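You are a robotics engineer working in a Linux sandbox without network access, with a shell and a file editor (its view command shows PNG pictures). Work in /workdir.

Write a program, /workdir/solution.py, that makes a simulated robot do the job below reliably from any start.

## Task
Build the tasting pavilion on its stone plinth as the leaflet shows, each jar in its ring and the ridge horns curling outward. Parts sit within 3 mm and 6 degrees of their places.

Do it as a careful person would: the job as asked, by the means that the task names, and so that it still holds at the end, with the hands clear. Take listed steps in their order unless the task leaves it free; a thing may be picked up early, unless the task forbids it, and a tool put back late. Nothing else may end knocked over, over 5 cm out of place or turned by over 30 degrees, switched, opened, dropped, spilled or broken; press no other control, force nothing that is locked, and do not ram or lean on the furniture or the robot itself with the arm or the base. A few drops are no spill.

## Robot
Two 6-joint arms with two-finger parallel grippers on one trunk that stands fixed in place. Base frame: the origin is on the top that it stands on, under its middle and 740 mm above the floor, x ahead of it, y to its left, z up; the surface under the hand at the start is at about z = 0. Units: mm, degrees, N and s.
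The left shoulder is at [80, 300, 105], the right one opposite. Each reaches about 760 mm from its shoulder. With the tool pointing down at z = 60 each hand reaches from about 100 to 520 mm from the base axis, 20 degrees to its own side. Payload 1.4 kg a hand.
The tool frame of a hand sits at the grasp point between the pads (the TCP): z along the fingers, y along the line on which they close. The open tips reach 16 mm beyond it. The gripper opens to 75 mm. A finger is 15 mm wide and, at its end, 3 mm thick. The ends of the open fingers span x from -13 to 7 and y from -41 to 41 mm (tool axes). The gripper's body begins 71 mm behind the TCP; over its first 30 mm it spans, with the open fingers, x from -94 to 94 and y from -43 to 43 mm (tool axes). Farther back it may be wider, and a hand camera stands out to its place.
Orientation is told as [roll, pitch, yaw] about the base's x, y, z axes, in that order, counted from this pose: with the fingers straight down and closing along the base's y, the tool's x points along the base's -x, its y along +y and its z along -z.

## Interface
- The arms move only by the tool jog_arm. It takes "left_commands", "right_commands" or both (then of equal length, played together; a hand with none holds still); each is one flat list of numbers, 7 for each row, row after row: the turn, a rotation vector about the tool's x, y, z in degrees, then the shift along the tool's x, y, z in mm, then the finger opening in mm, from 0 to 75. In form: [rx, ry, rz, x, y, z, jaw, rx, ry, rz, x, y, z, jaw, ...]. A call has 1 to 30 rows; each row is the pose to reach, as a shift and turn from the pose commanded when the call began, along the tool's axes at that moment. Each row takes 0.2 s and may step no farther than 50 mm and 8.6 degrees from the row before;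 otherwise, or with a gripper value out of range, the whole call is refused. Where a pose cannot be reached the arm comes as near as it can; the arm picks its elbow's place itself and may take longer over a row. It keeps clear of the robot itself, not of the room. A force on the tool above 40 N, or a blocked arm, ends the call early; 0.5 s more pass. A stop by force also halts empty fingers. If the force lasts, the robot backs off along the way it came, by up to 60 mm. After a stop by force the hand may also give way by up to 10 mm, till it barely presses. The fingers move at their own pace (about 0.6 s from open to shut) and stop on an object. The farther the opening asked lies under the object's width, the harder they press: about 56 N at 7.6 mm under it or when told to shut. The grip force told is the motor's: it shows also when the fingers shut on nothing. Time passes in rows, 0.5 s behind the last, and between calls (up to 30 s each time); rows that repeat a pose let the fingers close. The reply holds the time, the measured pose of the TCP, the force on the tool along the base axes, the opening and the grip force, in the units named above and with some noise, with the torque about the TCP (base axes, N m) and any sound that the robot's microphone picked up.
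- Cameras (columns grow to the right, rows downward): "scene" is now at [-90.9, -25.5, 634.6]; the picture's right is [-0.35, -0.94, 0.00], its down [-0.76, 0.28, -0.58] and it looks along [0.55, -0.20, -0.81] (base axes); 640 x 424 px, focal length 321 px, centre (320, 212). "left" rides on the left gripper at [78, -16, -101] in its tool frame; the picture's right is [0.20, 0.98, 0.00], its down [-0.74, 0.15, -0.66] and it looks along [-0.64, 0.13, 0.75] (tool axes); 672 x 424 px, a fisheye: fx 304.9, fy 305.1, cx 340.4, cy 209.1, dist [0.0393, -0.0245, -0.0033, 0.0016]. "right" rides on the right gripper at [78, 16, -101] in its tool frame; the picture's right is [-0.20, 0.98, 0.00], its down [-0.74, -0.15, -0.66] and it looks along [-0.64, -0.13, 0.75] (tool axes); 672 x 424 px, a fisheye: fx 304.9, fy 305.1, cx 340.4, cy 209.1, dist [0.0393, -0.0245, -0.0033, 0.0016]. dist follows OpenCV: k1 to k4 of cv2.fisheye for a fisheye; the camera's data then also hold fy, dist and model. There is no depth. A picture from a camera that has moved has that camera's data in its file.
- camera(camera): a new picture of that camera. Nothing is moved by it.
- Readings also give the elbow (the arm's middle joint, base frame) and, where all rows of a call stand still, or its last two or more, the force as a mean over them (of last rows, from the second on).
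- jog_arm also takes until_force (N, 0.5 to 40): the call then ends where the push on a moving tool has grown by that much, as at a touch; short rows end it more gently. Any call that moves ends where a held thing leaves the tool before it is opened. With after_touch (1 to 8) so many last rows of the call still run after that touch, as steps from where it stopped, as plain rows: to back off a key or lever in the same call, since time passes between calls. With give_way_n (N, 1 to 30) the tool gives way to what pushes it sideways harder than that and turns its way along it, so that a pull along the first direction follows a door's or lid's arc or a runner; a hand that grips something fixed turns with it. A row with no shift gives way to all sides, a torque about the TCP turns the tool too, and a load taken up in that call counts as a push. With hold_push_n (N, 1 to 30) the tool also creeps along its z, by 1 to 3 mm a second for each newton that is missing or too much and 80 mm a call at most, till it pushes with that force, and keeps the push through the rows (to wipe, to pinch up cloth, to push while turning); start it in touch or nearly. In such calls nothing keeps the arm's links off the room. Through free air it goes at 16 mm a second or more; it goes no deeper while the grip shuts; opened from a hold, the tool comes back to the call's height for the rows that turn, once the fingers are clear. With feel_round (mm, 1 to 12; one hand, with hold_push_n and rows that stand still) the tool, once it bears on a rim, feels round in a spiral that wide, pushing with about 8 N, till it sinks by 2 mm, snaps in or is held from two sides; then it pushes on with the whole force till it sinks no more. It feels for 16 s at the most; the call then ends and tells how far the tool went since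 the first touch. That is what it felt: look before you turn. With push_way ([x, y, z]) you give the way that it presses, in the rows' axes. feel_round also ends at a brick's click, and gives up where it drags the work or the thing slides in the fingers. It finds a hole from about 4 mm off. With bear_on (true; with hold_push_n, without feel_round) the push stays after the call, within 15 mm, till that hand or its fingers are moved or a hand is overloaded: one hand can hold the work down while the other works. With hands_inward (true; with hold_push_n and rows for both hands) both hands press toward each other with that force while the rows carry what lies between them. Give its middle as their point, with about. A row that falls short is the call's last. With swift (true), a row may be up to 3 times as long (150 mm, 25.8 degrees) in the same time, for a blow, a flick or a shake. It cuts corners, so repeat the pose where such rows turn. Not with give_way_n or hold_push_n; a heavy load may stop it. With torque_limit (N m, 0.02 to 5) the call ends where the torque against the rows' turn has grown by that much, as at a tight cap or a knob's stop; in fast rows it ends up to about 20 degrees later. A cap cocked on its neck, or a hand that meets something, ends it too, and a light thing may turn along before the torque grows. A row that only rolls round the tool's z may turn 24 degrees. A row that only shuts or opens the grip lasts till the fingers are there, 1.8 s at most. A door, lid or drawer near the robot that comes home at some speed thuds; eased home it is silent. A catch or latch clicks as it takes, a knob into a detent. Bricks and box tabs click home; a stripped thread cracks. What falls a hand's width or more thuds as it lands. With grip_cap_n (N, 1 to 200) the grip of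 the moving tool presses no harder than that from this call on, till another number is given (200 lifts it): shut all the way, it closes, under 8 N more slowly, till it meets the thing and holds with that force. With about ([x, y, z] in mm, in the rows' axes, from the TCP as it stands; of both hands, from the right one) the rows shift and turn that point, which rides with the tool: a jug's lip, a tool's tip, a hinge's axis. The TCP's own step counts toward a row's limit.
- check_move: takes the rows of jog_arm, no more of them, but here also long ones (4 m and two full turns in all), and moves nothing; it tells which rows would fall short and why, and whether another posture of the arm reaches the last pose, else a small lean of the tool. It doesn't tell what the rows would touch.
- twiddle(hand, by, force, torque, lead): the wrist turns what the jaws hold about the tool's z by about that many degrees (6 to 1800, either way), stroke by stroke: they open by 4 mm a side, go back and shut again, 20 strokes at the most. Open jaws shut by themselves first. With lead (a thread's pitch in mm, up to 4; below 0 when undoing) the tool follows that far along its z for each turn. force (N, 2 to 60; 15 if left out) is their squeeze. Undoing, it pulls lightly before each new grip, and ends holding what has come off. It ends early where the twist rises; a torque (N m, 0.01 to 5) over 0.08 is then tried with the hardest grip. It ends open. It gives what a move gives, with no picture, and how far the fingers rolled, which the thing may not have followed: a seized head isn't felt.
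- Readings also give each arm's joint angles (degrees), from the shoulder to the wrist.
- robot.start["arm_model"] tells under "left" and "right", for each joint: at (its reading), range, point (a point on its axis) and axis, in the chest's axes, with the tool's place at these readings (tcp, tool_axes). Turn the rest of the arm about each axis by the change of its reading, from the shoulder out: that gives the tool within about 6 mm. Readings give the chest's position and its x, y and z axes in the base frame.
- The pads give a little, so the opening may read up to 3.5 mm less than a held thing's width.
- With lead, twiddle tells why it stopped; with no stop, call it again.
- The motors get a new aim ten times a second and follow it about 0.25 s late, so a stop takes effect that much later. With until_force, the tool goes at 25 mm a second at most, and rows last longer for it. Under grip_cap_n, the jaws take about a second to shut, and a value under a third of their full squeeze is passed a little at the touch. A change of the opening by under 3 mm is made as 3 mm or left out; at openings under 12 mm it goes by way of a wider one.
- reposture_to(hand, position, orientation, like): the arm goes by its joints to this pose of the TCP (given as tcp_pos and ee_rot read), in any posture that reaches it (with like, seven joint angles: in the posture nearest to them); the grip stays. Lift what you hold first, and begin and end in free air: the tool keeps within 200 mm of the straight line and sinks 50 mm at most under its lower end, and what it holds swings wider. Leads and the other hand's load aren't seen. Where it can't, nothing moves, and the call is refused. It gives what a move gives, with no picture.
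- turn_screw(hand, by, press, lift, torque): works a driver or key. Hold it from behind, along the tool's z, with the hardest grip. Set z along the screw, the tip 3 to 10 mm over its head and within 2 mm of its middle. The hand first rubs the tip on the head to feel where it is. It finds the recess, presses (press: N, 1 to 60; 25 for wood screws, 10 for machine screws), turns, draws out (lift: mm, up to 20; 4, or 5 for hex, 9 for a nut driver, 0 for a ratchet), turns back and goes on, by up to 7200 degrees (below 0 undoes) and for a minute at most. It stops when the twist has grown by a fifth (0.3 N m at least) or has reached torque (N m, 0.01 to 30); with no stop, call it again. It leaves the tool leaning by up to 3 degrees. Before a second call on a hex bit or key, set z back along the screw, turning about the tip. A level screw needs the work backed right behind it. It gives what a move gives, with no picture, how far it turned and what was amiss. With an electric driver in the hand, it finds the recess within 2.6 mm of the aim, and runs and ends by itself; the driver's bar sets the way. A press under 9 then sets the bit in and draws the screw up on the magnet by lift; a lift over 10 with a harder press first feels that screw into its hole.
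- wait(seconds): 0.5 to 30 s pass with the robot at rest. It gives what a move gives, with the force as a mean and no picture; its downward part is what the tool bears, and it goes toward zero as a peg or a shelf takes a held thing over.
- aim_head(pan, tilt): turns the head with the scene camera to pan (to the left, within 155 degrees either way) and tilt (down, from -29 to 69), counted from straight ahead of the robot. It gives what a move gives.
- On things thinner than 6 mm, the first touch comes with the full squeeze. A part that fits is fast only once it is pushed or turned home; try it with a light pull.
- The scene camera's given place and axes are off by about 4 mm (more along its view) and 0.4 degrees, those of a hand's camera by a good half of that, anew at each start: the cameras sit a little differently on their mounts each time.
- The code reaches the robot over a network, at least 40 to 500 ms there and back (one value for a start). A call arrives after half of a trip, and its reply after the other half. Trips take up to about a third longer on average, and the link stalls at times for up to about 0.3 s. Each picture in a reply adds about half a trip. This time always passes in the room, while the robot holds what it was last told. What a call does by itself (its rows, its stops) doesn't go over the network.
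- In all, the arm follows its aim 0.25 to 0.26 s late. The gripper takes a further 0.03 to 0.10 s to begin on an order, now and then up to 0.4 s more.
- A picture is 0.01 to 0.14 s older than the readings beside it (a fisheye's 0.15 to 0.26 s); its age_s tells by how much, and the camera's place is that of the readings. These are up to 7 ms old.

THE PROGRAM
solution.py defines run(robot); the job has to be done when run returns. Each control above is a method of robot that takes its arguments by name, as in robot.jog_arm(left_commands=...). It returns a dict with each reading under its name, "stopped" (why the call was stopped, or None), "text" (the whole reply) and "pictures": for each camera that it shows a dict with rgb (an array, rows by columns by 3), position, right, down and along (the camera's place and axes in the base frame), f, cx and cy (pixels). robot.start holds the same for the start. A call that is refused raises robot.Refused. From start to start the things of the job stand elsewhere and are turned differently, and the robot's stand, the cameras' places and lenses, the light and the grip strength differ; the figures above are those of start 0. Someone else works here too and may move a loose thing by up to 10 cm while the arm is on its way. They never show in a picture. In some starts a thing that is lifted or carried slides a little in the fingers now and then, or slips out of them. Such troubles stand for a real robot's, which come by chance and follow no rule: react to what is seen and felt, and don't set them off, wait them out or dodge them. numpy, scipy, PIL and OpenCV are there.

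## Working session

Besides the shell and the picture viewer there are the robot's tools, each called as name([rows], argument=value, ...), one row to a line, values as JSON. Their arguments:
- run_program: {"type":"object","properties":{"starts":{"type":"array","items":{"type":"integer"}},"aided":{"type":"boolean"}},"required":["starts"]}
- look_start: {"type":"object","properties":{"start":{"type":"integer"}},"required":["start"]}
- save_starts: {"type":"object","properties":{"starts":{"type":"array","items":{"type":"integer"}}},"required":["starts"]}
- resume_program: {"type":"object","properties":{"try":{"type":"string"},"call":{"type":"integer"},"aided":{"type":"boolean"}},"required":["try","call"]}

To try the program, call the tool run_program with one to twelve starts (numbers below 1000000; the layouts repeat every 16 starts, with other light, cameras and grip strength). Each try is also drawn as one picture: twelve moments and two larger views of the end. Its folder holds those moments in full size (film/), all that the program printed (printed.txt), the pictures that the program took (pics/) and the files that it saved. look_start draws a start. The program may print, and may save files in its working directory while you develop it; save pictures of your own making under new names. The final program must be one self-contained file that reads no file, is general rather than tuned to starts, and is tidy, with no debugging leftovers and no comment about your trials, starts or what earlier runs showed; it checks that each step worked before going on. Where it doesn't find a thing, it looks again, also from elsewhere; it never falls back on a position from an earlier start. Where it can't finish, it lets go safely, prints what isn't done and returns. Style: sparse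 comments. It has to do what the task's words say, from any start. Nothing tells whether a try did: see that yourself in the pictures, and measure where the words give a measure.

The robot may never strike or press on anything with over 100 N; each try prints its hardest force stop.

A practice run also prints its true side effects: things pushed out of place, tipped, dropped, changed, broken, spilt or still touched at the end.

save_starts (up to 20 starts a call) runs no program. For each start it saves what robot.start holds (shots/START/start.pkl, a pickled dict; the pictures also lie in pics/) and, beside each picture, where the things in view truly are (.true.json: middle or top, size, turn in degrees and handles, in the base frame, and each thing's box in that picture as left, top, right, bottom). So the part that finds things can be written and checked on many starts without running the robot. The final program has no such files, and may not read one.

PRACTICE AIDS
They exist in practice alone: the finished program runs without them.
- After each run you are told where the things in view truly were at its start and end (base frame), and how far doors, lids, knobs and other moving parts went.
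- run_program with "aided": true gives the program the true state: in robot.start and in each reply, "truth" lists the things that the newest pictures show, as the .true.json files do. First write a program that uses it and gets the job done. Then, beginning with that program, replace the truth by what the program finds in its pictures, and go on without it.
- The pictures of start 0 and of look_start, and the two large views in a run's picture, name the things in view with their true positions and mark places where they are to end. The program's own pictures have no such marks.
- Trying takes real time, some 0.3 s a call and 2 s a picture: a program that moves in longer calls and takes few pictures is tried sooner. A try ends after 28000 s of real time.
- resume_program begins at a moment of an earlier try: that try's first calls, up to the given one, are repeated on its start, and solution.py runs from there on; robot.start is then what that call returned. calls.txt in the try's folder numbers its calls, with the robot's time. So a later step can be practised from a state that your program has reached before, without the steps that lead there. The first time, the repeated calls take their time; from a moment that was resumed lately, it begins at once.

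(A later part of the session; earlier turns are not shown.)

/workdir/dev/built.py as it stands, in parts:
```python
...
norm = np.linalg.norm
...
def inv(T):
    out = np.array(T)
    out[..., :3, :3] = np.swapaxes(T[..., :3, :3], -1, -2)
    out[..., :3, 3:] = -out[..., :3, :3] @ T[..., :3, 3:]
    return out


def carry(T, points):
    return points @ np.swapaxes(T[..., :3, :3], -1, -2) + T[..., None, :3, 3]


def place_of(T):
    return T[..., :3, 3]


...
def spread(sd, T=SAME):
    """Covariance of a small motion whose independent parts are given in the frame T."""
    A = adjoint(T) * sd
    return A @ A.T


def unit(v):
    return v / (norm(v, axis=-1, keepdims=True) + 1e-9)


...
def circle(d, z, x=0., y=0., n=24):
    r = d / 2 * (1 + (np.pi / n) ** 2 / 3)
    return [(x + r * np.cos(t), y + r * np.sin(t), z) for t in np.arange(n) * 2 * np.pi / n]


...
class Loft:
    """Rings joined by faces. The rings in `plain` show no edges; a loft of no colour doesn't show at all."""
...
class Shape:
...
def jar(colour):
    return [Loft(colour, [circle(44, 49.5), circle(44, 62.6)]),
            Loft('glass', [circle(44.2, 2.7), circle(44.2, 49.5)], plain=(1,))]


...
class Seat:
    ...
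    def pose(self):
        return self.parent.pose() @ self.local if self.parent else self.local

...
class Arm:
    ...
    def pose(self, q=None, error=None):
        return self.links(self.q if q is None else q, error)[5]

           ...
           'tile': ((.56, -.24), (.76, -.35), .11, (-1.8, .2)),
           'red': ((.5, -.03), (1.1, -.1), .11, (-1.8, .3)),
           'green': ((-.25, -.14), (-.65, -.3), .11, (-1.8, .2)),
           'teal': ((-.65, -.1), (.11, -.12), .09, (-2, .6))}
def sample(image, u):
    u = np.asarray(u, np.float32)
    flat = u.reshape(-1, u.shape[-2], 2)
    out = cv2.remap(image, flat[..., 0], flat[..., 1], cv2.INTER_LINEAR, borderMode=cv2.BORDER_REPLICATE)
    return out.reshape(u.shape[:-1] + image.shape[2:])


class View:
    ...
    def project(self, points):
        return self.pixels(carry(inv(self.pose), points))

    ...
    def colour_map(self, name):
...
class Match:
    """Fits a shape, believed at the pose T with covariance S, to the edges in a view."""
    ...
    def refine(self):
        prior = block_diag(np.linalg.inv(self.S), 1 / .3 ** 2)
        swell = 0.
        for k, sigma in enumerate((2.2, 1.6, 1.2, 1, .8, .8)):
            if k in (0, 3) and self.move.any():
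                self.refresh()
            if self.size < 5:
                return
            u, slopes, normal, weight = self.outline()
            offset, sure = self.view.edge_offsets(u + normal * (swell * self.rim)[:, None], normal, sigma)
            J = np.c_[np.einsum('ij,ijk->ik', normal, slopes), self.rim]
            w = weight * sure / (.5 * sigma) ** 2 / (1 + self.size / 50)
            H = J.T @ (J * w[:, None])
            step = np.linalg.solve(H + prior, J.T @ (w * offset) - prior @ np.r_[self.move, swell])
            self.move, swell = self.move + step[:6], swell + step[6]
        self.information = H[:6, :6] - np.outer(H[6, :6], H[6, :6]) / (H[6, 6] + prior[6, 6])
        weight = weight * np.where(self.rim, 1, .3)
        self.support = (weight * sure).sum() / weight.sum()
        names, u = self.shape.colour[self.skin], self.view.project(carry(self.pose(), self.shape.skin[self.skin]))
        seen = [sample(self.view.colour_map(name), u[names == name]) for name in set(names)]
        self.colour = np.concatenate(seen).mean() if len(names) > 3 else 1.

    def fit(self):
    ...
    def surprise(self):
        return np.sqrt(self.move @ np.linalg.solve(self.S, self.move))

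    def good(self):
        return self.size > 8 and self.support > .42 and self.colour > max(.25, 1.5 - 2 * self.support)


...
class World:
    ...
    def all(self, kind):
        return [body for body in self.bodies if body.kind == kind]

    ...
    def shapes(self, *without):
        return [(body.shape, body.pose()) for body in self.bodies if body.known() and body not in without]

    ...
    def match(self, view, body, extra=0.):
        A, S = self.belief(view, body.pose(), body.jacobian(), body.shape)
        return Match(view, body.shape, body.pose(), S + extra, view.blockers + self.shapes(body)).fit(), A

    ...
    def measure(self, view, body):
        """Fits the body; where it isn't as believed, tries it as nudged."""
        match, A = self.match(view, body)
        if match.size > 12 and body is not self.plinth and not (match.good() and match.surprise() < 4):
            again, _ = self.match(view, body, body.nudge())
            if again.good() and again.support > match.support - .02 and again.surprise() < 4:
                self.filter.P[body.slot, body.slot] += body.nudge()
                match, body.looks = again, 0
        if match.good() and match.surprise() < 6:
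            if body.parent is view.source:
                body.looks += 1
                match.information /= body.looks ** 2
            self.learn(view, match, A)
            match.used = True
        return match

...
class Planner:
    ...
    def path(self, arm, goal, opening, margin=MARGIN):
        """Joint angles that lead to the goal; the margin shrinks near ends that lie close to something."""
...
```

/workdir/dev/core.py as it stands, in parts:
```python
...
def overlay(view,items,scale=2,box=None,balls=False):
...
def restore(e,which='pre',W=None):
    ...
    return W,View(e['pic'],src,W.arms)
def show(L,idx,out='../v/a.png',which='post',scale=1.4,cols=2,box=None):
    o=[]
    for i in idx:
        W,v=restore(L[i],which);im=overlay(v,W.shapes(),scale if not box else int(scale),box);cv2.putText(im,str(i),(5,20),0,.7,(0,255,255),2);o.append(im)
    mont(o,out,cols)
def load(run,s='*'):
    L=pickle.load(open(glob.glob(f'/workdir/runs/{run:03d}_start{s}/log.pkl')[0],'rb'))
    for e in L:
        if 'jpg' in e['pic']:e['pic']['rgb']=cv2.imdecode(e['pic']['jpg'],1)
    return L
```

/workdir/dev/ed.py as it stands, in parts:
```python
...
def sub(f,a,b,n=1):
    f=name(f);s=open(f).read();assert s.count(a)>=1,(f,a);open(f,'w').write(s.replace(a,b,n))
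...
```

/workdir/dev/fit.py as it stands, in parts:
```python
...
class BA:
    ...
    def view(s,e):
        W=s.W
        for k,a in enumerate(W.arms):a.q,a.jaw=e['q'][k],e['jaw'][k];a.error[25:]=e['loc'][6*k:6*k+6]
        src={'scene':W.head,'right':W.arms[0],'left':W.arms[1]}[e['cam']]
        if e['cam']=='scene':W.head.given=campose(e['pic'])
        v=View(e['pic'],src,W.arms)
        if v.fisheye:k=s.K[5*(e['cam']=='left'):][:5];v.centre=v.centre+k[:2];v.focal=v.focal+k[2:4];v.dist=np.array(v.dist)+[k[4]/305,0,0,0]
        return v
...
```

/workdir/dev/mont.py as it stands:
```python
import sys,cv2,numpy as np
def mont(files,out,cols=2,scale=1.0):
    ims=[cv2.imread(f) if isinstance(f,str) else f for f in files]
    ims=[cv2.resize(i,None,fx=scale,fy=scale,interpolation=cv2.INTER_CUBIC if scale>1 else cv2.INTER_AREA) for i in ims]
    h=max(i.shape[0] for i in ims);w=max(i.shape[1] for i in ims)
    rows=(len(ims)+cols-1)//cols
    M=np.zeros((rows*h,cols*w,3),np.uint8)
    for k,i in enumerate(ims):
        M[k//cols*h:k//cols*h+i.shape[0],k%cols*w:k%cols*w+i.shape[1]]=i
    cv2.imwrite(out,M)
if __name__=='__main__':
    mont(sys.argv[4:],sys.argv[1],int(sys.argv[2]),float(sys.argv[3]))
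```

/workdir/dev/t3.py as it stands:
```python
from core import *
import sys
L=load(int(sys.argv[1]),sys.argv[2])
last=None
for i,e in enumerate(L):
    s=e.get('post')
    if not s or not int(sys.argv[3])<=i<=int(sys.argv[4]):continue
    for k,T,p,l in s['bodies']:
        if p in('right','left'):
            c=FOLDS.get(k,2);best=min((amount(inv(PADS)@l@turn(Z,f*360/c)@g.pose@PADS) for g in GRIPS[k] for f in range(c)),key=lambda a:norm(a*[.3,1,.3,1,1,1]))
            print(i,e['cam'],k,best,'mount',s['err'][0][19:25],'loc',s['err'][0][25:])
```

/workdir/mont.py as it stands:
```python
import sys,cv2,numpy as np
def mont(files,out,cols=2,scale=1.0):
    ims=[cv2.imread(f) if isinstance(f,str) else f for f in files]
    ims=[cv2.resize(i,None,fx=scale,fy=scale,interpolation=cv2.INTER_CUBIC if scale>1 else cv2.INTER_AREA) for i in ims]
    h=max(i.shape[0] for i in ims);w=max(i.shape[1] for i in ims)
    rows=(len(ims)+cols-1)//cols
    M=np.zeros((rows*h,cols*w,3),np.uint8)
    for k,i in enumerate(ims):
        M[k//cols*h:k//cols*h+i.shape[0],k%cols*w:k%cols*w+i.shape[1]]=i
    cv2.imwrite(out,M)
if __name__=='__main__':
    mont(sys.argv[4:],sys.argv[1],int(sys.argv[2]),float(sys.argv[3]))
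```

View /workdir/v/a.png

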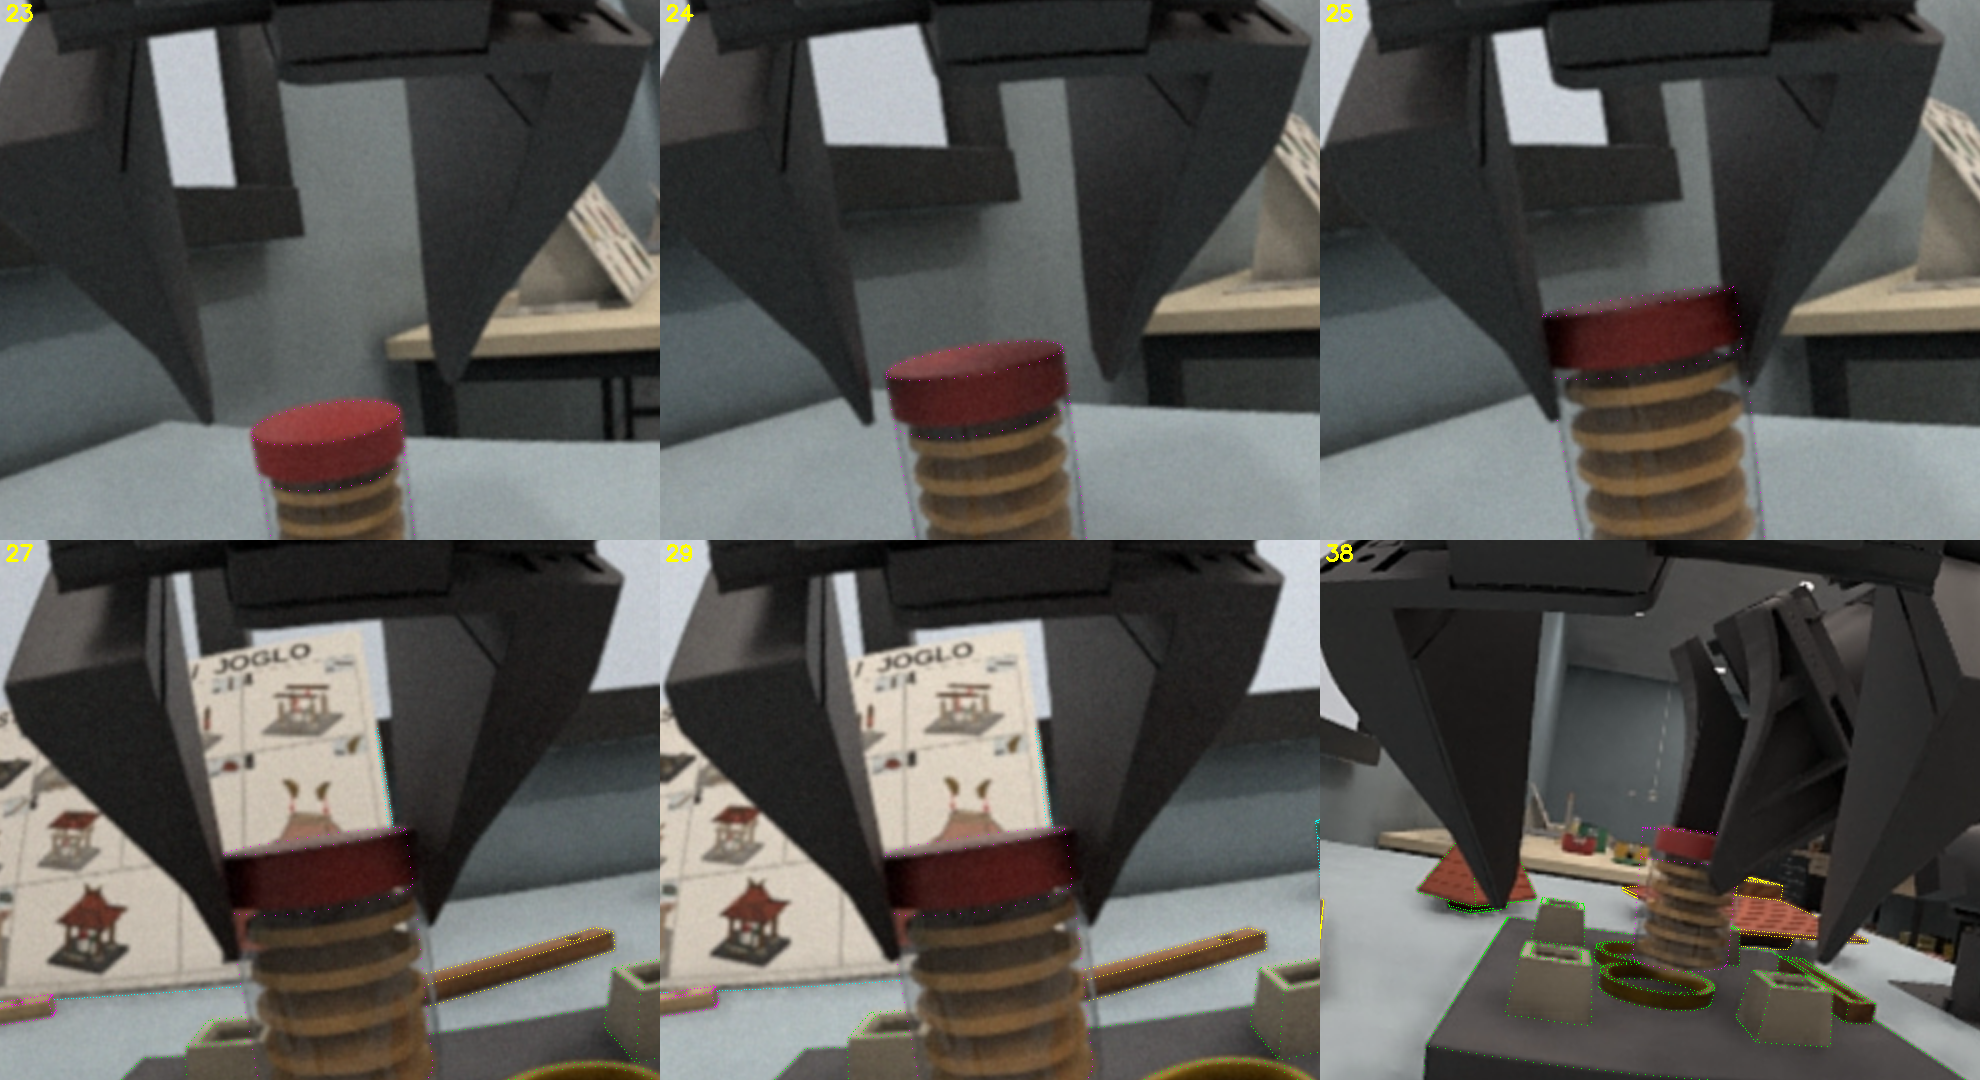

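```bash
cd /workdir/dev && python t3.py 14 1 25 70 | cut -c1-75; cat > z.py <<'E'
from core import *
import sys
L=load(int(sys.argv[1]),sys.argv[2]);kind=sys.argv[3];R=int(sys.argv[4])
o=[]
for i in map(int,sys.argv[5:]):
    W,v=restore(L[i],'post')
    c=[(b,p) for b,(k,T,p,l) in zip(W.bodies,L[i].get('post',L[i]['pre'])['bodies']) if k==kind and T is not None]
    c.sort(key=lambda bp:(bp[1] not in('right','left'),norm(place_of(bp[0].pose())-place_of(W.arms[0].pose()))))
    b=c[0][0];u=v.project(carry(b.pose(),b.shape.middle[None]))[0]
    h,w=v.rgb.shape[:2]
    if v.fisheye:u=np.array([w-1,h-1])-u
    x,y=int(np.clip(u[0],R,w-R)),int(np.clip(u[1],R,h-R))
    s=max(2,330//R)
    im=overlay(v,W.shapes(),s,(x-R,y-R,x+R,y+R));cv2.putText(im,str(i),(5,20),0,.7,(0,255,255),2);o.append(im)
mont(o,'../v/a.png',2 if len(o)in(2,4) else 3)
E
python z.py 14 1 "red jar" 75 25 31 38
```

```text
25 right red jar [-1.38 -0.13  0.14  0.03  0.65 -0.04] mount [ 1.43  1.29 -
26 right red jar [-1.37 -0.21  0.1   0.01  0.39  0.01] mount [ 1.44  1.3  -
27 right red jar [-6.15  0.13  5.45 -0.42  0.1   0.4 ] mount [ 1.44  1.31 -
28 right red jar [-6.23  0.14  5.56 -0.3   0.    0.4 ] mount [ 1.44  1.31 -
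29 right red jar [-6.34  0.18  5.7  -0.2  -0.07  0.31] mount [ 1.44  1.32 -
30 scene red jar [-6.34  0.18  5.7  -0.2  -0.07  0.31] mount [ 1.43  1.33 -
31 right red jar [-6.35  0.18  5.72 -0.17 -0.02  0.27] mount [ 1.43  1.32 -
32 right red jar [-6.35  0.23  5.71 -0.08 -0.07  0.24] mount [ 1.43  1.32 -
33 right red jar [-7.49  0.03  8.75  0.01 -3.02  0.25] mount [ 1.44  1.33 -
34 right red jar [-7.29  0.08  8.37 -0.02 -3.08  0.18] mount [ 1.44  1.33 -
35 right red jar [-7.38 -0.    8.63 -0.09 -2.96  0.36] mount [ 1.44  1.32 -
36 scene red jar [-7.38 -0.    8.63 -0.09 -2.96  0.36] mount [ 1.44  1.32 -
37 right red jar [-7.24  0.02  8.41 -0.19 -3.01  0.36] mount [ 1.44  1.33 -
38 left red jar [-5.63  0.02  3.58 -0.46  1.62  0.67] mount [ 1.44  1.33 -1
39 right red jar [-6.5   0.04  5.6  -0.4   0.03  0.4 ] mount [ 1.44  1.33 -
40 right red jar [-6.63  0.04  5.34 -0.29  0.97  0.43] mount [ 1.44  1.33 -
41 right red jar [-6.35  0.12  5.21 -0.37  0.53  0.26] mount [ 1.44  1.33 -
42 scene red jar [-6.35  0.12  5.21 -0.37  0.53  0.26] mount [ 1.44  1.33 -
43 right red jar [-6.27  0.12  5.25 -0.34  0.29  0.18] mount [ 1.44  1.33 -
44 left red jar [-3.73  0.17  3.71 -0.53 -1.07  0.38] mount [ 1.44  1.33 -1
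45 right red jar [-6.26  0.01  5.65 -0.57  0.09  0.4 ] mount [ 1.44  1.33 -
46 right red jar [-6.38  0.04  5.82 -0.51  0.1   0.27] mount [ 1.44  1.33 -
47 right red jar [-6.4   0.13  5.85 -0.4   0.09  0.13] mount [ 1.44  1.33 -
48 scene red jar [-6.4   0.13  5.85 -0.4   0.09  0.13] mount [ 1.44  1.33 -
49 right red jar [-7.4  -0.1   8.68 -0.17 -3.07  0.19] mount [ 1.43  1.33 -
50 left red jar [-6.83  0.02  7.6  -0.35  3.41 -0.04] mount [ 1.43  1.34 -1
51 right red jar [-6.9  -0.02  7.81 -0.42 -3.44  0.09] mount [ 1.43  1.34 -
52 right red jar [-6.97 -0.    7.98 -0.42 -3.32  0.17] mount [ 1.43  1.34 -
53 scene red jar [-6.97 -0.    7.98 -0.42 -3.32  0.17] mount [ 1.43  1.34 -
54 right red jar [-7.05  0.01  8.16 -0.6  -3.27  0.13] mount [ 1.43  1.34 -
55 left red jar [-10.02   0.02   7.74  -0.39  -1.25  -0.23] mount [ 1.43  1
56 right red jar [-7.28 -0.01  8.49 -0.46 -3.07 -0.05] mount [ 1.43  1.34 -
57 right red jar [-7.11  0.06  8.13 -0.4  -3.12  0.05] mount [ 1.42  1.35 -
58 right red jar [-6.97  0.13  7.87 -0.52 -3.24 -0.04] mount [ 1.43  1.34 -
59 scene red jar [-6.97  0.13  7.87 -0.52 -3.24 -0.04] mount [ 1.43  1.34 -
60 right red jar [-6.85  0.12  7.62 -0.49 -3.35  0.05] mount [ 1.42  1.34 -
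61 left red jar [-6.82  0.14  7.44 -0.43 -3.44  0.01] mount [ 1.42  1.35 -1
62 right red jar [-6.87  0.13  7.65 -0.47 -3.31  0.04] mount [ 1.43  1.35 -
63 right red jar [-6.85  0.13  7.56 -0.47 -3.4   0.11] mount [ 1.43  1.35 -
64 scene red jar [-6.85  0.13  7.56 -0.47 -3.41  0.11] mount [ 1.43  1.35 -
65 right red jar [-6.9   0.13  7.73 -0.54 -3.3   0.13] mount [ 1.42  1.35 -
66 left red jar [-6.9   0.13  7.73 -0.54 -3.3   0.13] mount [ 1.42  1.35 -1
```

View /workdir/v/a.png

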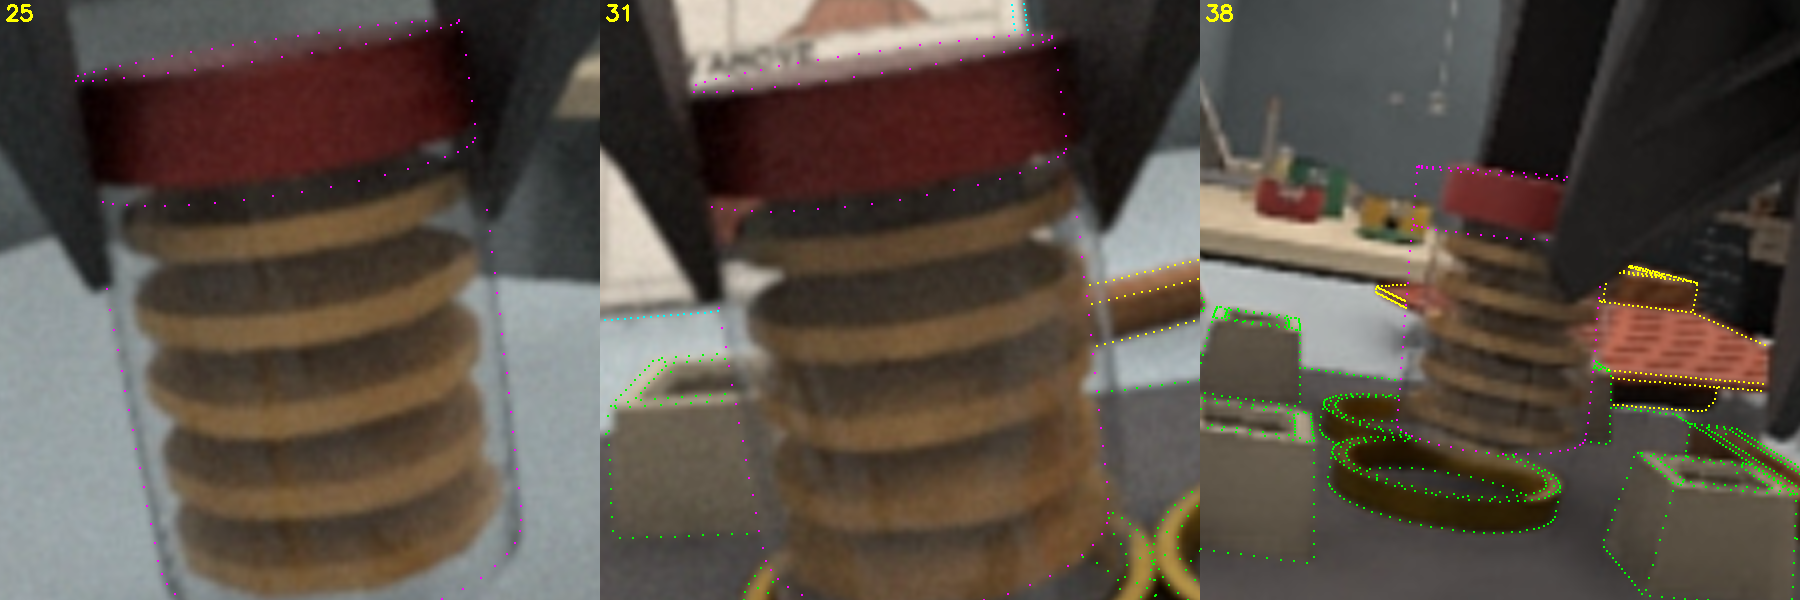

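```bash
cd /workdir/dev && grep -n "look.*\(red \|gree\)" ../runs/014_start0/printed.txt ../runs/014_start2/printed.txt | cut -d: -f3 | cut -c1-110 | head -50; python z.py 14 1 "red jar" 75 22 23 24
```

```text
    look 19 n46 right red (104,0.76,0.96,3.8)
    look 20 n48 right red (122,0.73,0.95,2.1)
    look 21 n50 right red (132,0.70,0.96,3.2)
    look 22 n54 right red (126,0.65,0.63,1.1)
    look 23 n56 right plin(418,0.76,0.96,1.3) red (126,0.64,0.45,2.0)
    look 24 n58 right plin(779,0.72,0.97,1.6) red (126,0.52,0.47,1.5)
    look 25 n60 scene plin(313,0.78,0.88,0.5) red (23,0.71,0.68,0.4)
    look 26 n61 right plin(793,0.70,0.98,2.2) red (126,0.57,0.48,1.4)
    look 27 n69 right plin(823,0.70,0.97,0.5) red (110,0.62,0.48,1.3)
    look 28 n72 right red (108,0.69,0.95,1.3)
    look 30 n75 right gree(89,0.70,0.94,0.9)
    look 31 n77 right gree(123,0.69,0.94,2.3)
    look 32 n79 right gree(132,0.69,0.94,1.0)
    look 33 n84 right gree(126,0.55,0.66,1.0)
    look 34 n86 right plin(285,0.77,0.97,1.2) gree(126,0.67,0.31,1.8)
    look 35 n88 right plin(578,0.74,0.95,0.9) gree(126,0.60,0.31,1.2)
    look 36 n90 scene plin(301,0.78,0.86,0.5) gree(22,0.67,0.70,0.5)
    look 37 n91 right plin(589,0.73,0.96,1.8) gree(126,0.60,0.32,1.0)
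    look 38 n96 right plin(611,0.72,0.98,0.3) gree(113,0.61,0.33,1.0)
    look 39 n99 right gree(108,0.66,0.91,0.9)
    look 202 n516 right plin(435,0.69,0.97,3.9) sign(135,0.65,0.85,0.9) wide!(85,0.51,0.00,4.7) gree!(80,0.59,
    look 211 n540 right plin(432,0.69,0.97,2.6) sign(137,0.65,0.85,0.4) wide!(93,0.52,0.00,3.0) gree!(81,0.60,
    look 216 n553 right plin(431,0.70,0.98,0.7) sign(137,0.66,0.84,0.5) wide!(94,0.51,0.05,2.8) gree!(81,0.61,
    look 218 n561 right plin(433,0.69,0.97,2.9) sign(136,0.66,0.85,0.7) wide!(93,0.52,0.00,2.8) gree!(81,0.61,
    look 223 n579 right plin(437,0.70,0.95,0.5) sign(133,0.61,0.85,2.0) wide!(32,0.55,0.00,1.8) gree!(81,0.59,
    look 19 n48 right red (98,0.74,0.94,3.4)
    look 20 n50 right red (120,0.65,0.94,1.8)
    look 21 n52 right red (127,0.60,0.94,3.3)
    look 22 n58 right red (120,0.56,0.43,1.0)
    look 23 n60 right plin(285,0.72,0.97,2.5) red (120,0.54,0.51,2.4)
    look 24 n62 right plin(724,0.72,0.87,1.1) red (120,0.50,0.61,1.4)
    look 25 n64 scene plin(334,0.79,0.88,0.8) red (11,0.80,1.00,0.3)
    look 26 n65 right plin(757,0.71,0.91,1.0) red (120,0.51,0.58,1.2)
    look 27 n75 right plin(756,0.70,0.92,0.3) red (99,0.53,0.69,1.5)
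    look 28 n78 right red (105,0.60,0.75,1.6)
    look 30 n81 right gree(94,0.67,0.80,2.1)
    look 31 n83 right gree(119,0.67,0.90,1.4)
    look 32 n85 right gree(130,0.64,0.51,3.0)
    look 33 n89 right gree(124,0.60,0.30,0.4)
    look 34 n91 right plin(323,0.75,0.94,2.9) gree(124,0.65,0.30,0.8)
    look 35 n93 right plin(661,0.70,0.94,0.7) gree!(125,0.57,0.29,0.8)
    look 36 n95 scene plin(343,0.78,0.88,0.5) gree(20,0.74,0.98,0.9)
    look 37 n96 right plin(669,0.69,0.94,2.7) gree(125,0.61,0.31,0.6)
    look 38 n104 right plin(677,0.68,0.96,0.7) gree(107,0.63,0.30,1.7)
    look 39 n107 right gree(106,0.56,0.58,0.9)
```

View /workdir/v/a.png

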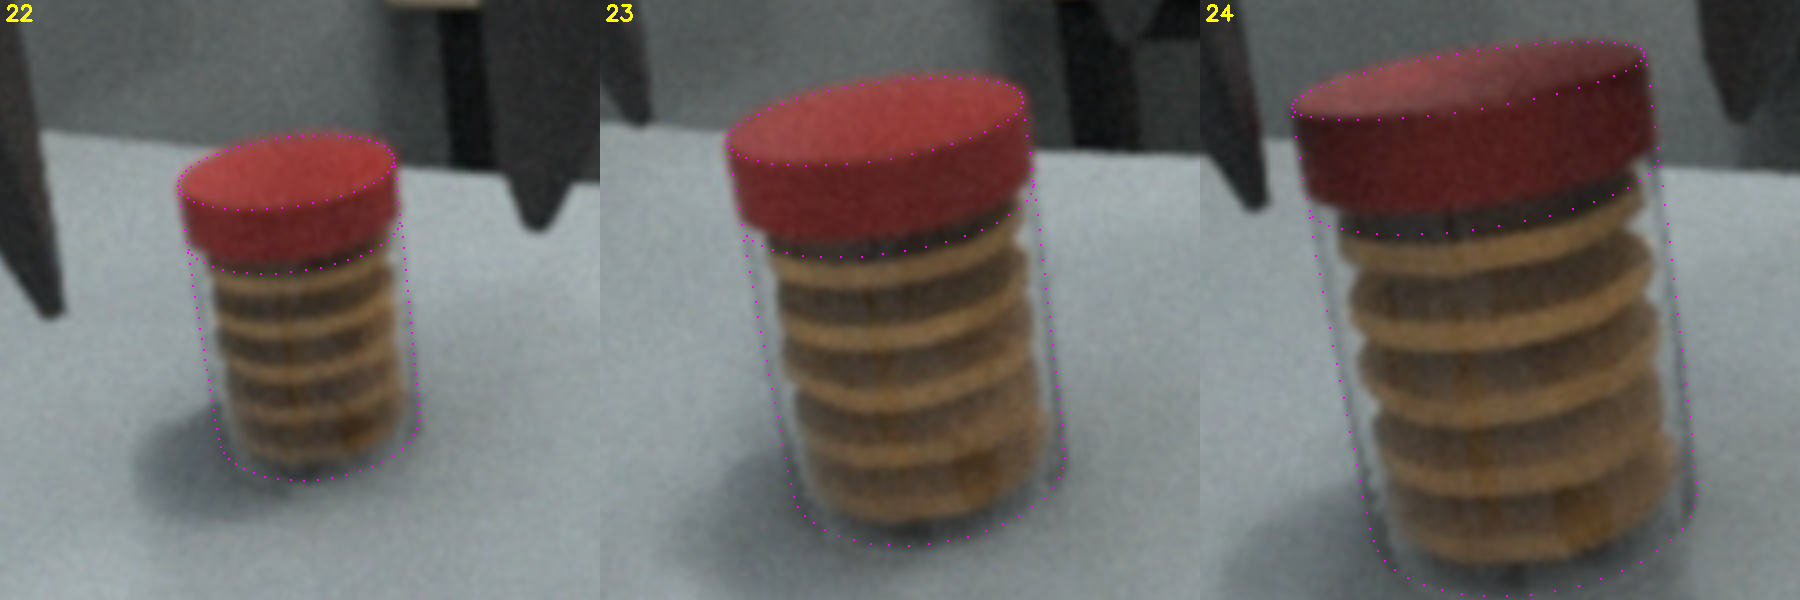

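```bash
cd /workdir/dev && python z.py 14 2 "green jar" 75 31 32 35 && cp ../v/a.png ../v/b.png && python z.py 14 0 "green jar" 75 31 32 35 && python -c "
import cv2,numpy as np
a=np.vstack([cv2.imread('../v/a.png'),cv2.imread('../v/b.png')]);cv2.imwrite('../v/a.png',cv2.resize((255*(a/255.)**.7).astype(np.uint8),None,fx=.8,fy=.8,interpolation=cv2.INTER_AREA))"; sed -n 60,204p ../src/a_geometry.py
```

```text
    return T


def inv(T):
    out = np.array(T)
    out[..., :3, :3] = np.swapaxes(T[..., :3, :3], -1, -2)
    out[..., :3, 3:] = -out[..., :3, :3] @ T[..., :3, 3:]
    return out


def carry(T, points):
    return points @ np.swapaxes(T[..., :3, :3], -1, -2) + T[..., None, :3, 3]


def place_of(T):
    return T[..., :3, 3]


def motion(d):
    d = np.asarray(d, float)
    T = shift(d[..., 0], d[..., 1], d[..., 2])
    T[..., :3, :3] = Rotation.from_rotvec(d[..., 3:], degrees=True).as_matrix()
    return T


def amount(T):
    return np.concatenate([place_of(T), Rotation.from_matrix(T[..., :3, :3]).as_rotvec(degrees=True)], -1)


def adjoint(T):
    R = T[:3, :3]
    return np.block([[R, np.radians(np.cross(place_of(T), R.T).T)], [np.zeros((3, 3)), R]])


def spread(sd, T=SAME):
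    """Covariance of a small motion whose independent parts are given in the frame T."""
    A = adjoint(T) * sd
    return A @ A.T


def unit(v):
    return v / (norm(v, axis=-1, keepdims=True) + 1e-9)


def pointing(heading, tilt):
    """Tool turned from straight down toward a heading, with the camera on the lower side."""
    return turn(Z, heading) @ turn(Y, -np.asarray(tilt)) @ DOWN


# ---------------------------------------------------------------- shapes

def rect(a, b, z, x=0., y=0.):
    return [(x + i * a / 2, y + j * b / 2, z) for i, j in ((-1, -1), (1, -1), (1, 1), (-1, 1))]


def circle(d, z, x=0., y=0., n=24):
    r = d / 2 * (1 + (np.pi / n) ** 2 / 3)
    return [(x + r * np.cos(t), y + r * np.sin(t), z) for t in np.arange(n) * 2 * np.pi / n]


def plate(outline, thick, x=0.):
    return [[(x + s * thick / 2, y, z) for y, z in outline] for s in (-1, 1)]


class Loft:
    """Rings joined by faces. The rings in `plain` show no edges; a loft of no colour doesn't show at all."""

    def __init__(self, colour, rings, caps=True, plain=(), solid=True):
        self.colour, self.rings, self.caps, self.plain = colour, np.array(rings, float), caps, plain
        self.points = self.rings.reshape(-1, 3)
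        self.planes = None
        if solid:
            facets = ConvexHull(self.points).equations[:, :3]
            normals = unit(np.unique(np.vstack([facets, np.eye(3), -np.eye(3)]).round(2) + 0., axis=0))
            self.planes = normals.T, (self.points @ normals.T).max(0)
        self.low, self.high = self.points.min(0), self.points.max(0)

    def faces(self):
        m, n = self.rings.shape[:2]
        out = [[a * n + i, a * n + (i + 1) % n, (a + 1) * n + (i + 1) % n, (a + 1) * n + i]
               for a in range(m - 1) for i in range(n)]
        return out + ([list(range(n))[::-1], list(range((m - 1) * n, m * n))] if self.caps else [])


class Shape:
    def __init__(self, lofts, gap=2.5):
        self.lofts = lofts
        self.corners = np.vstack([loft.points for loft in lofts])
        self.low, self.high = self.corners.min(0), self.corners.max(0)
        self.middle, self.radius = (self.low + self.high) / 2, norm(self.high - self.low) / 2
        triangles, colours, samples = [], [], []
        for loft in (loft for loft in lofts if loft.colour):
            V, n, sides = loft.points, loft.rings.shape[1], {}
            for face in loft.faces():
                normal = unit(np.cross(V[face], np.roll(V[face], -1, 0)).sum(0))
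                for a, b in zip(face, face[1:] + face[:1]):
                    sides.setdefault((min(a, b), max(a, b)), []).append(normal)
                triangles += [V[[face[0], a, b]] for a, b in zip(face[1:], face[2:])]
                colours += [loft.colour] * (len(face) - 2)
            for (a, b), normals in sides.items():
                if a // n in loft.plain and b // n in loft.plain:
                    continue
                count = max(1, round(norm(V[b] - V[a]) / gap))
                step = (V[b] - V[a]) / count
                samples += [(V[a] + (i + .5) * step, step, normals[0], normals[-1]) for i in range(count)]
        self.triangles = T = np.array(triangles)
        self.edge, self.along, self.left, self.right = np.array(samples).transpose(1, 0, 2)
        bend = (self.left * self.right).sum(1)
        self.sharp = (bend < .85) | (self.left == self.right).all(1)
        area = np.cross(T[:, 1] - T[:, 0], T[:, 2] - T[:, 0])
        chosen = RANDOM.choice(len(T), 400, p=norm(area, axis=1) / norm(area, axis=1).sum())
        self.skin = np.einsum('ij,ijk->ik', RANDOM.dirichlet([1.5] * 3, 400), T[chosen])
        self.facing, self.colour = unit(area[chosen]), np.array(colours)[chosen]
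        cloud = np.vstack([self.corners, self.edge, self.skin])
        self.cloud = cloud[np.unique((cloud // 9).astype(int), axis=0, return_index=True)[1]]

    def hides(self, eye, points, slack):
        out = np.zeros(len(points), bool)
        far = norm(points - eye, axis=1)
        rays, centre = (points - eye) / far[:, None], self.middle - eye
        depth = rays @ centre
        near = np.flatnonzero((centre @ centre - depth ** 2 < self.radius ** 2) & (depth - self.radius < far))
        if len(near):
            T = self.triangles - eye
            normal = np.cross(T[:, 1] - T[:, 0], T[:, 2] - T[:, 0])
            offset = (normal * T[:, 0]).sum(1)
            T, normal, offset = T[offset < 0], normal[offset < 0], offset[offset < 0]
            hit = (rays[near] @ normal.T) * (far[near, None] - slack) < offset
            for a in range(3):
                hit &= rays[near] @ np.cross(T[:, a], T[:, (a + 1) % 3]).T < 0
            out[near] = hit.any(1)
        return out

    def distance(self, points, within):
        """Distance of each point from the solid, a little short near edges and cut off at `within`."""
        out = np.array(np.broadcast_to(within, len(points)), float)
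        box = np.maximum(self.low - points, points - self.high).max(1)
        near = np.flatnonzero(box < out)
        for loft in self.lofts if len(near) else ():
            if loft.planes:
                i = near[np.maximum(loft.low - points[near], points[near] - loft.high).max(1) < out[near]]
                out[i] = np.minimum(out[i], (points[i] @ loft.planes[0] - loft.planes[1]).max(1))
        return out
```

View /workdir/v/a.png

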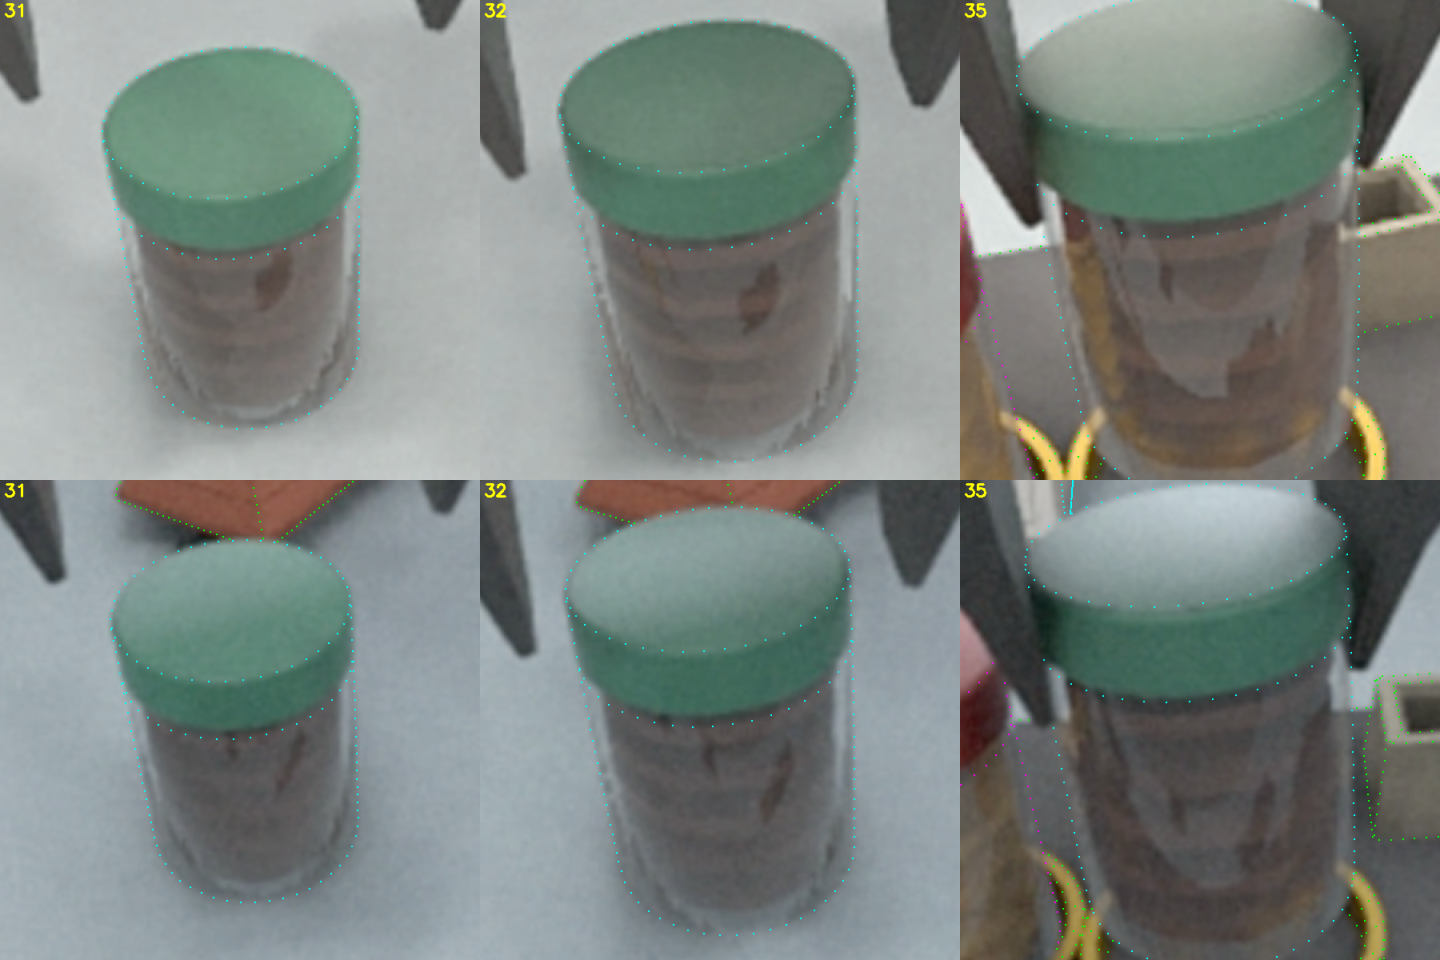

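```bash
cd /workdir/dev && cat > j1.py <<'E'
from core import *
import built
cases=[]
for s,idx in (('0',[19,20,21,22,24,26,28,30,31,32,33,35,37,39]),('1',[22,23,24,25,26]),('2',[19,20,21,22,24,26,28,30,31,32,33,35,37,39])):
    L=load(14,s)
    for i in idx:
        W,v=restore(L[i],'post');kind='red jar' if i<29 else 'green jar'
        b=W.all(kind)[0];cases.append((s,i,v,b,W.shapes(b)))
def run(z0=52,z1=62.6,d=44,g=44.2,foot=2.7,plain=(1,)):
    o=[]
    for s,i,v,b,bl in cases:
        sh=Shape([Loft(b.kind.split()[0],[circle(d,z0),circle(d,z1)]),Loft('glass',[circle(g,foot),circle(g,z0)],plain=plain)])
        m=Match(v,sh,b.pose(),spread(np.array([.5,.5,.3,.3,.3,.1])),v.blockers+bl);m.refine();m.refine()
        o.append([m.support,*m.move[:3]])
    return np.mean(o,0).round(3)
for k,vals in dict(z0=(49.5,51,51.5,52,52.5,53),z1=(61.6,62,62.6,63.2),d=(43,43.5,44,44.5,45),g=(42,42.6,43.2,43.7,44.2),foot=(0,1.5,2.7,4),plain=[(0,1)]).items():
    for x in vals:print(k,x,run(**{k:x}))
E
python j1.py
```

```text
z0 49.5 [ 0.62 -0.03  0.04  0.06]
z0 51 [ 0.64 -0.04  0.06  0.1 ]
z0 51.5 [ 0.65 -0.04  0.07  0.05]
z0 52 [ 0.64 -0.03  0.06 -0.01]
z0 52.5 [ 0.62 -0.    0.04 -0.07]
z0 53 [ 0.6   0.01  0.06 -0.08]
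z1 61.6 [ 0.6   0.25 -0.1   0.4 ]
z1 62 [ 0.62  0.12 -0.03  0.25]
z1 62.6 [ 0.64 -0.03  0.06 -0.01]
z1 63.2 [ 0.65 -0.15  0.13 -0.29]
d 43 [0.62 0.05 0.05 0.06]
d 43.5 [0.63 0.01 0.05 0.02]
d 44 [ 0.64 -0.03  0.06 -0.01]
d 44.5 [ 0.64 -0.06  0.06 -0.05]
d 45 [ 0.64 -0.1   0.06 -0.09]
g 42 [ 0.62 -0.61  0.25 -0.04]
g 42.6 [ 0.64 -0.49  0.27 -0.04]
g 43.2 [ 0.65 -0.35  0.23 -0.03]
g 43.7 [ 0.65 -0.2   0.15 -0.02]
g 44.2 [ 0.64 -0.03  0.06 -0.01]
foot 0 [ 0.62  0.49 -0.27 -0.07]
foot 1.5 [ 0.64  0.31 -0.13 -0.05]
foot 2.7 [ 0.64 -0.03  0.06 -0.01]
foot 4 [ 0.62 -0.24  0.17 -0.01]
plain (0, 1) [ 0.67 -0.13  0.09 -0.07]
```

```bash
cd /workdir && python - <<'E'
import sys;sys.path.insert(0,'dev')
from ed import *
sub('b',"""    return [Loft(colour, [circle(44, 49.5), circle(44, 62.6)]),
            Loft('glass', [circle(44.2, 2.7), circle(44.2, 49.5)], plain=(1,))]""","""    return [Loft(colour, [circle(44.2, 51.8), circle(44.2, 62.9)]),
            Loft('glass', [circle(43.4, 0), circle(43.4, 51.8)], plain=(0, 1))]""")
sub('d',"""        names, u = self.shape.colour[self.skin], self.view.project(carry(self.pose(), self.shape.skin[self.skin]))
        seen = [sample(self.view.colour_map(name), u[names == name]) for name in set(names)]
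        self.colour = np.concatenate(seen).mean() if len(names) > 3 else 1.
""","""        names, points = self.shape.colour[self.skin], self.shape.skin[self.skin]
        u, seen = self.view.project(carry(self.pose(), points)), np.zeros(len(names))
        for name in set(names):
            seen[names == name] = sample(self.view.colour_map(name), u[names == name])
        facing = (unit(place_of(inv(self.pose()) @ self.view.pose) - points) * self.shape.facing[self.skin]).sum(1)
        self.colour = np.average(seen, weights=facing ** 2) if len(names) > 3 else 1.
""")
sub('d',"""    def good(self):""","""    def merit(self):
        return self.support + self.colour / 4 - self.surprise() ** 2 / 200

    def good(self):""")
sub('e',"again.good() and again.support > match.support - .02 and again.surprise() < 4","again.good() and again.merit() > match.merit() + .05 and again.surprise() < 4")
sub('d',"'red': ((.5, -.03), (1.1, -.1), .11, (-1.8, .3))","'red': ((.5, -.03), (1.1, -.1), .11, (-2.3, .3))")
sub('d',"(-.65, -.3), .11, (-1.8, .2))","(-.65, -.3), .11, (-2.2, .2))")
E
cat dev/ed.py; tail -42 runs/014_start2/printed.txt | cut -c1-160; ls runs/014_start2; cat dev/g5.py
```

```text
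import glob
def name(f):
    return glob.glob(f'/workdir/src/{f}*.py')[0] if len(f)==1 else '/workdir/'+f
def sub(f,a,b,n=1):
    f=name(f);s=open(f).read();assert s.count(a)>=1,(f,a);open(f,'w').write(s.replace(a,b,n))
def cut(f,a,b,new):
    f=name(f);s=open(f).read();i=s.index(a);j=s.index(b,i) if b else len(s);open(f,'w').write(s[:i]+new+s[j:])
      off h0.0: side 1.58 up 0.39
      off h0.0: side 1.58 up 0.39
    look 82 n221 left plin(571,0.67,0.94,1.1) post(110,0.57,0.94,1.1)
      off h0.0: side 0.45 up 0.53
      off h0.0: side 0.45 up 0.53
  release [0.45 0.53] [0.4, -0.2, 1.2]
    look 83 n224 left post(142,0.52,0.94,1.6)
  put post [ 0.02  0.19  0.02  0.1   0.26 -0.7 ]
== long beam n224 t440 real403
    look 84 n225 scene 
  route l24:0@[346.  74.] l24:0@[140. 120.] r27:3@[140. 120.] r27:5l2@[ 372. -204.]
    look 85 n227 left long(80,0.73,0.91,1.5)
    look 86 n229 left long(180,0.70,0.96,1.5)
    look 87 n231 left long(187,0.70,0.96,1.1)
    look 88 n235 left long(124,0.67,0.92,3.1)
  took long beam 16.8 in hand [ 0.27 -0.56 -3.15 -2.27  1.69  0.34]
no way to move the long beam; trying again
no way to move the long beam; trying again
no way to move the long beam; trying again
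no way to move the long beam; trying again
no way to move the long beam; trying again
no way to move the long beam; trying again
no way to move the long beam; trying again
no way to move the long beam; trying again
no way to move the long beam; trying again
no way to move the long beam; trying again
no way to move the long beam; trying again
no way to move the long beam; trying again
no way to move the long beam; trying again
Traceback (most recent call last):
  File "solution.py", line 1904, in run
    B.build()
    ~~~~~~~^^
  File "solution.py", line 1818, in build
    self.fill(kind, goal)
    ~~~~~~~~~^^^^^^^^^^^^
  File "solution.py", line 1862, in g
    r = f(s, *a, **k)
  File "solution.py", line 1802, in fill
    raise Lost(f'the {kind} would not go into its place')
<run_path>.Lost: the long beam would not go into its place

calls.txt
ck_107.pkl
ck_134.pkl
ck_160.pkl
ck_191.pkl
ck_224.pkl
ck_44.pkl
ck_78.pkl
film
film.png
log.pkl
pics
printed.txt
solution.py
from u6 import *
def culprit(P,arm,q,opening,body):
    W=P.world;out=[]
    names=['col','upper','fore','wrist','neck','hand']
    for nm,(c,r) in zip(names,arm.spheres(q,opening)):
        if nm=='col':continue
        for b in W.bodies:
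            if b is not body and b.known():
                d=b.shape.distance(carry(inv(b.pose()),c),r+20)-r;out.append((d.min(),nm+('F' if r[d.argmin()]==0 else '')+'-'+b.kind.replace(' ','')))
        out.append(((c[:,2]-r).min(),nm+'-table'));out.append(((W.wall()-c[:,0]-r).min(),nm+'-wall'))
        out.append(((cdist(c,MAST[:,:3])-MAST[:,3]-r[:,None]).min()-12,nm+'-mast'))
    d,n=min(out);c=P.clearance(arm,q,opening,[body])[0]
    return f'{c:.1f}({n if d<c+1 else "self"})'
def why(P,body,h):
    saved=body.parent,body.local;body.parent,body.local=None,h.seat.pose()
    arm=h.arm;tools=np.array([h.last(),*h.tool(np.linspace(0,h.seat.depth+HOVER+RUN_UP,4))]);q,room=arm.solve(tools)
    c=P.clearance(arm,q,h.grip.opening,[body],within=10.);i=c.argmin();s=culprit(P,arm,q[i],h.grip.opening,body)
    body.parent,body.local=saved;P.check(body,h)
    return f'{desc(h,body)} room{room.min():.0f}@{room.argmin()} {s}@{i}'
def upto(s,last):
    W=setup(s);P=Planner(W)
    for kind in KINDS:
        if kind==last:break
        for b,g in zip(W.all(kind),goals(W,kind)):b.put(g.parent,g.local,IN_SEAT)
    return W,P
if __name__=='__main__':
  kind=sys.argv[1].replace('_',' ')
  for s in map(int,sys.argv[2:]):
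    W,P=upto(s,kind);b=W.all(kind)[0]
    print(s,place_of(W.plinth.pose()),amount(b.pose()))
    for name,seat in [('here',b.seat())]+[('goal',g) for g in goals(W,kind)]:
        H=P.holds(b,[seat],[(a,g) for a in W.arms for g in GRIPS[kind]])
        print(' ',name,'; '.join(why(P,b,h) for hs in H.values() for h in hs if h.lean in(0,20))[:2500])
```

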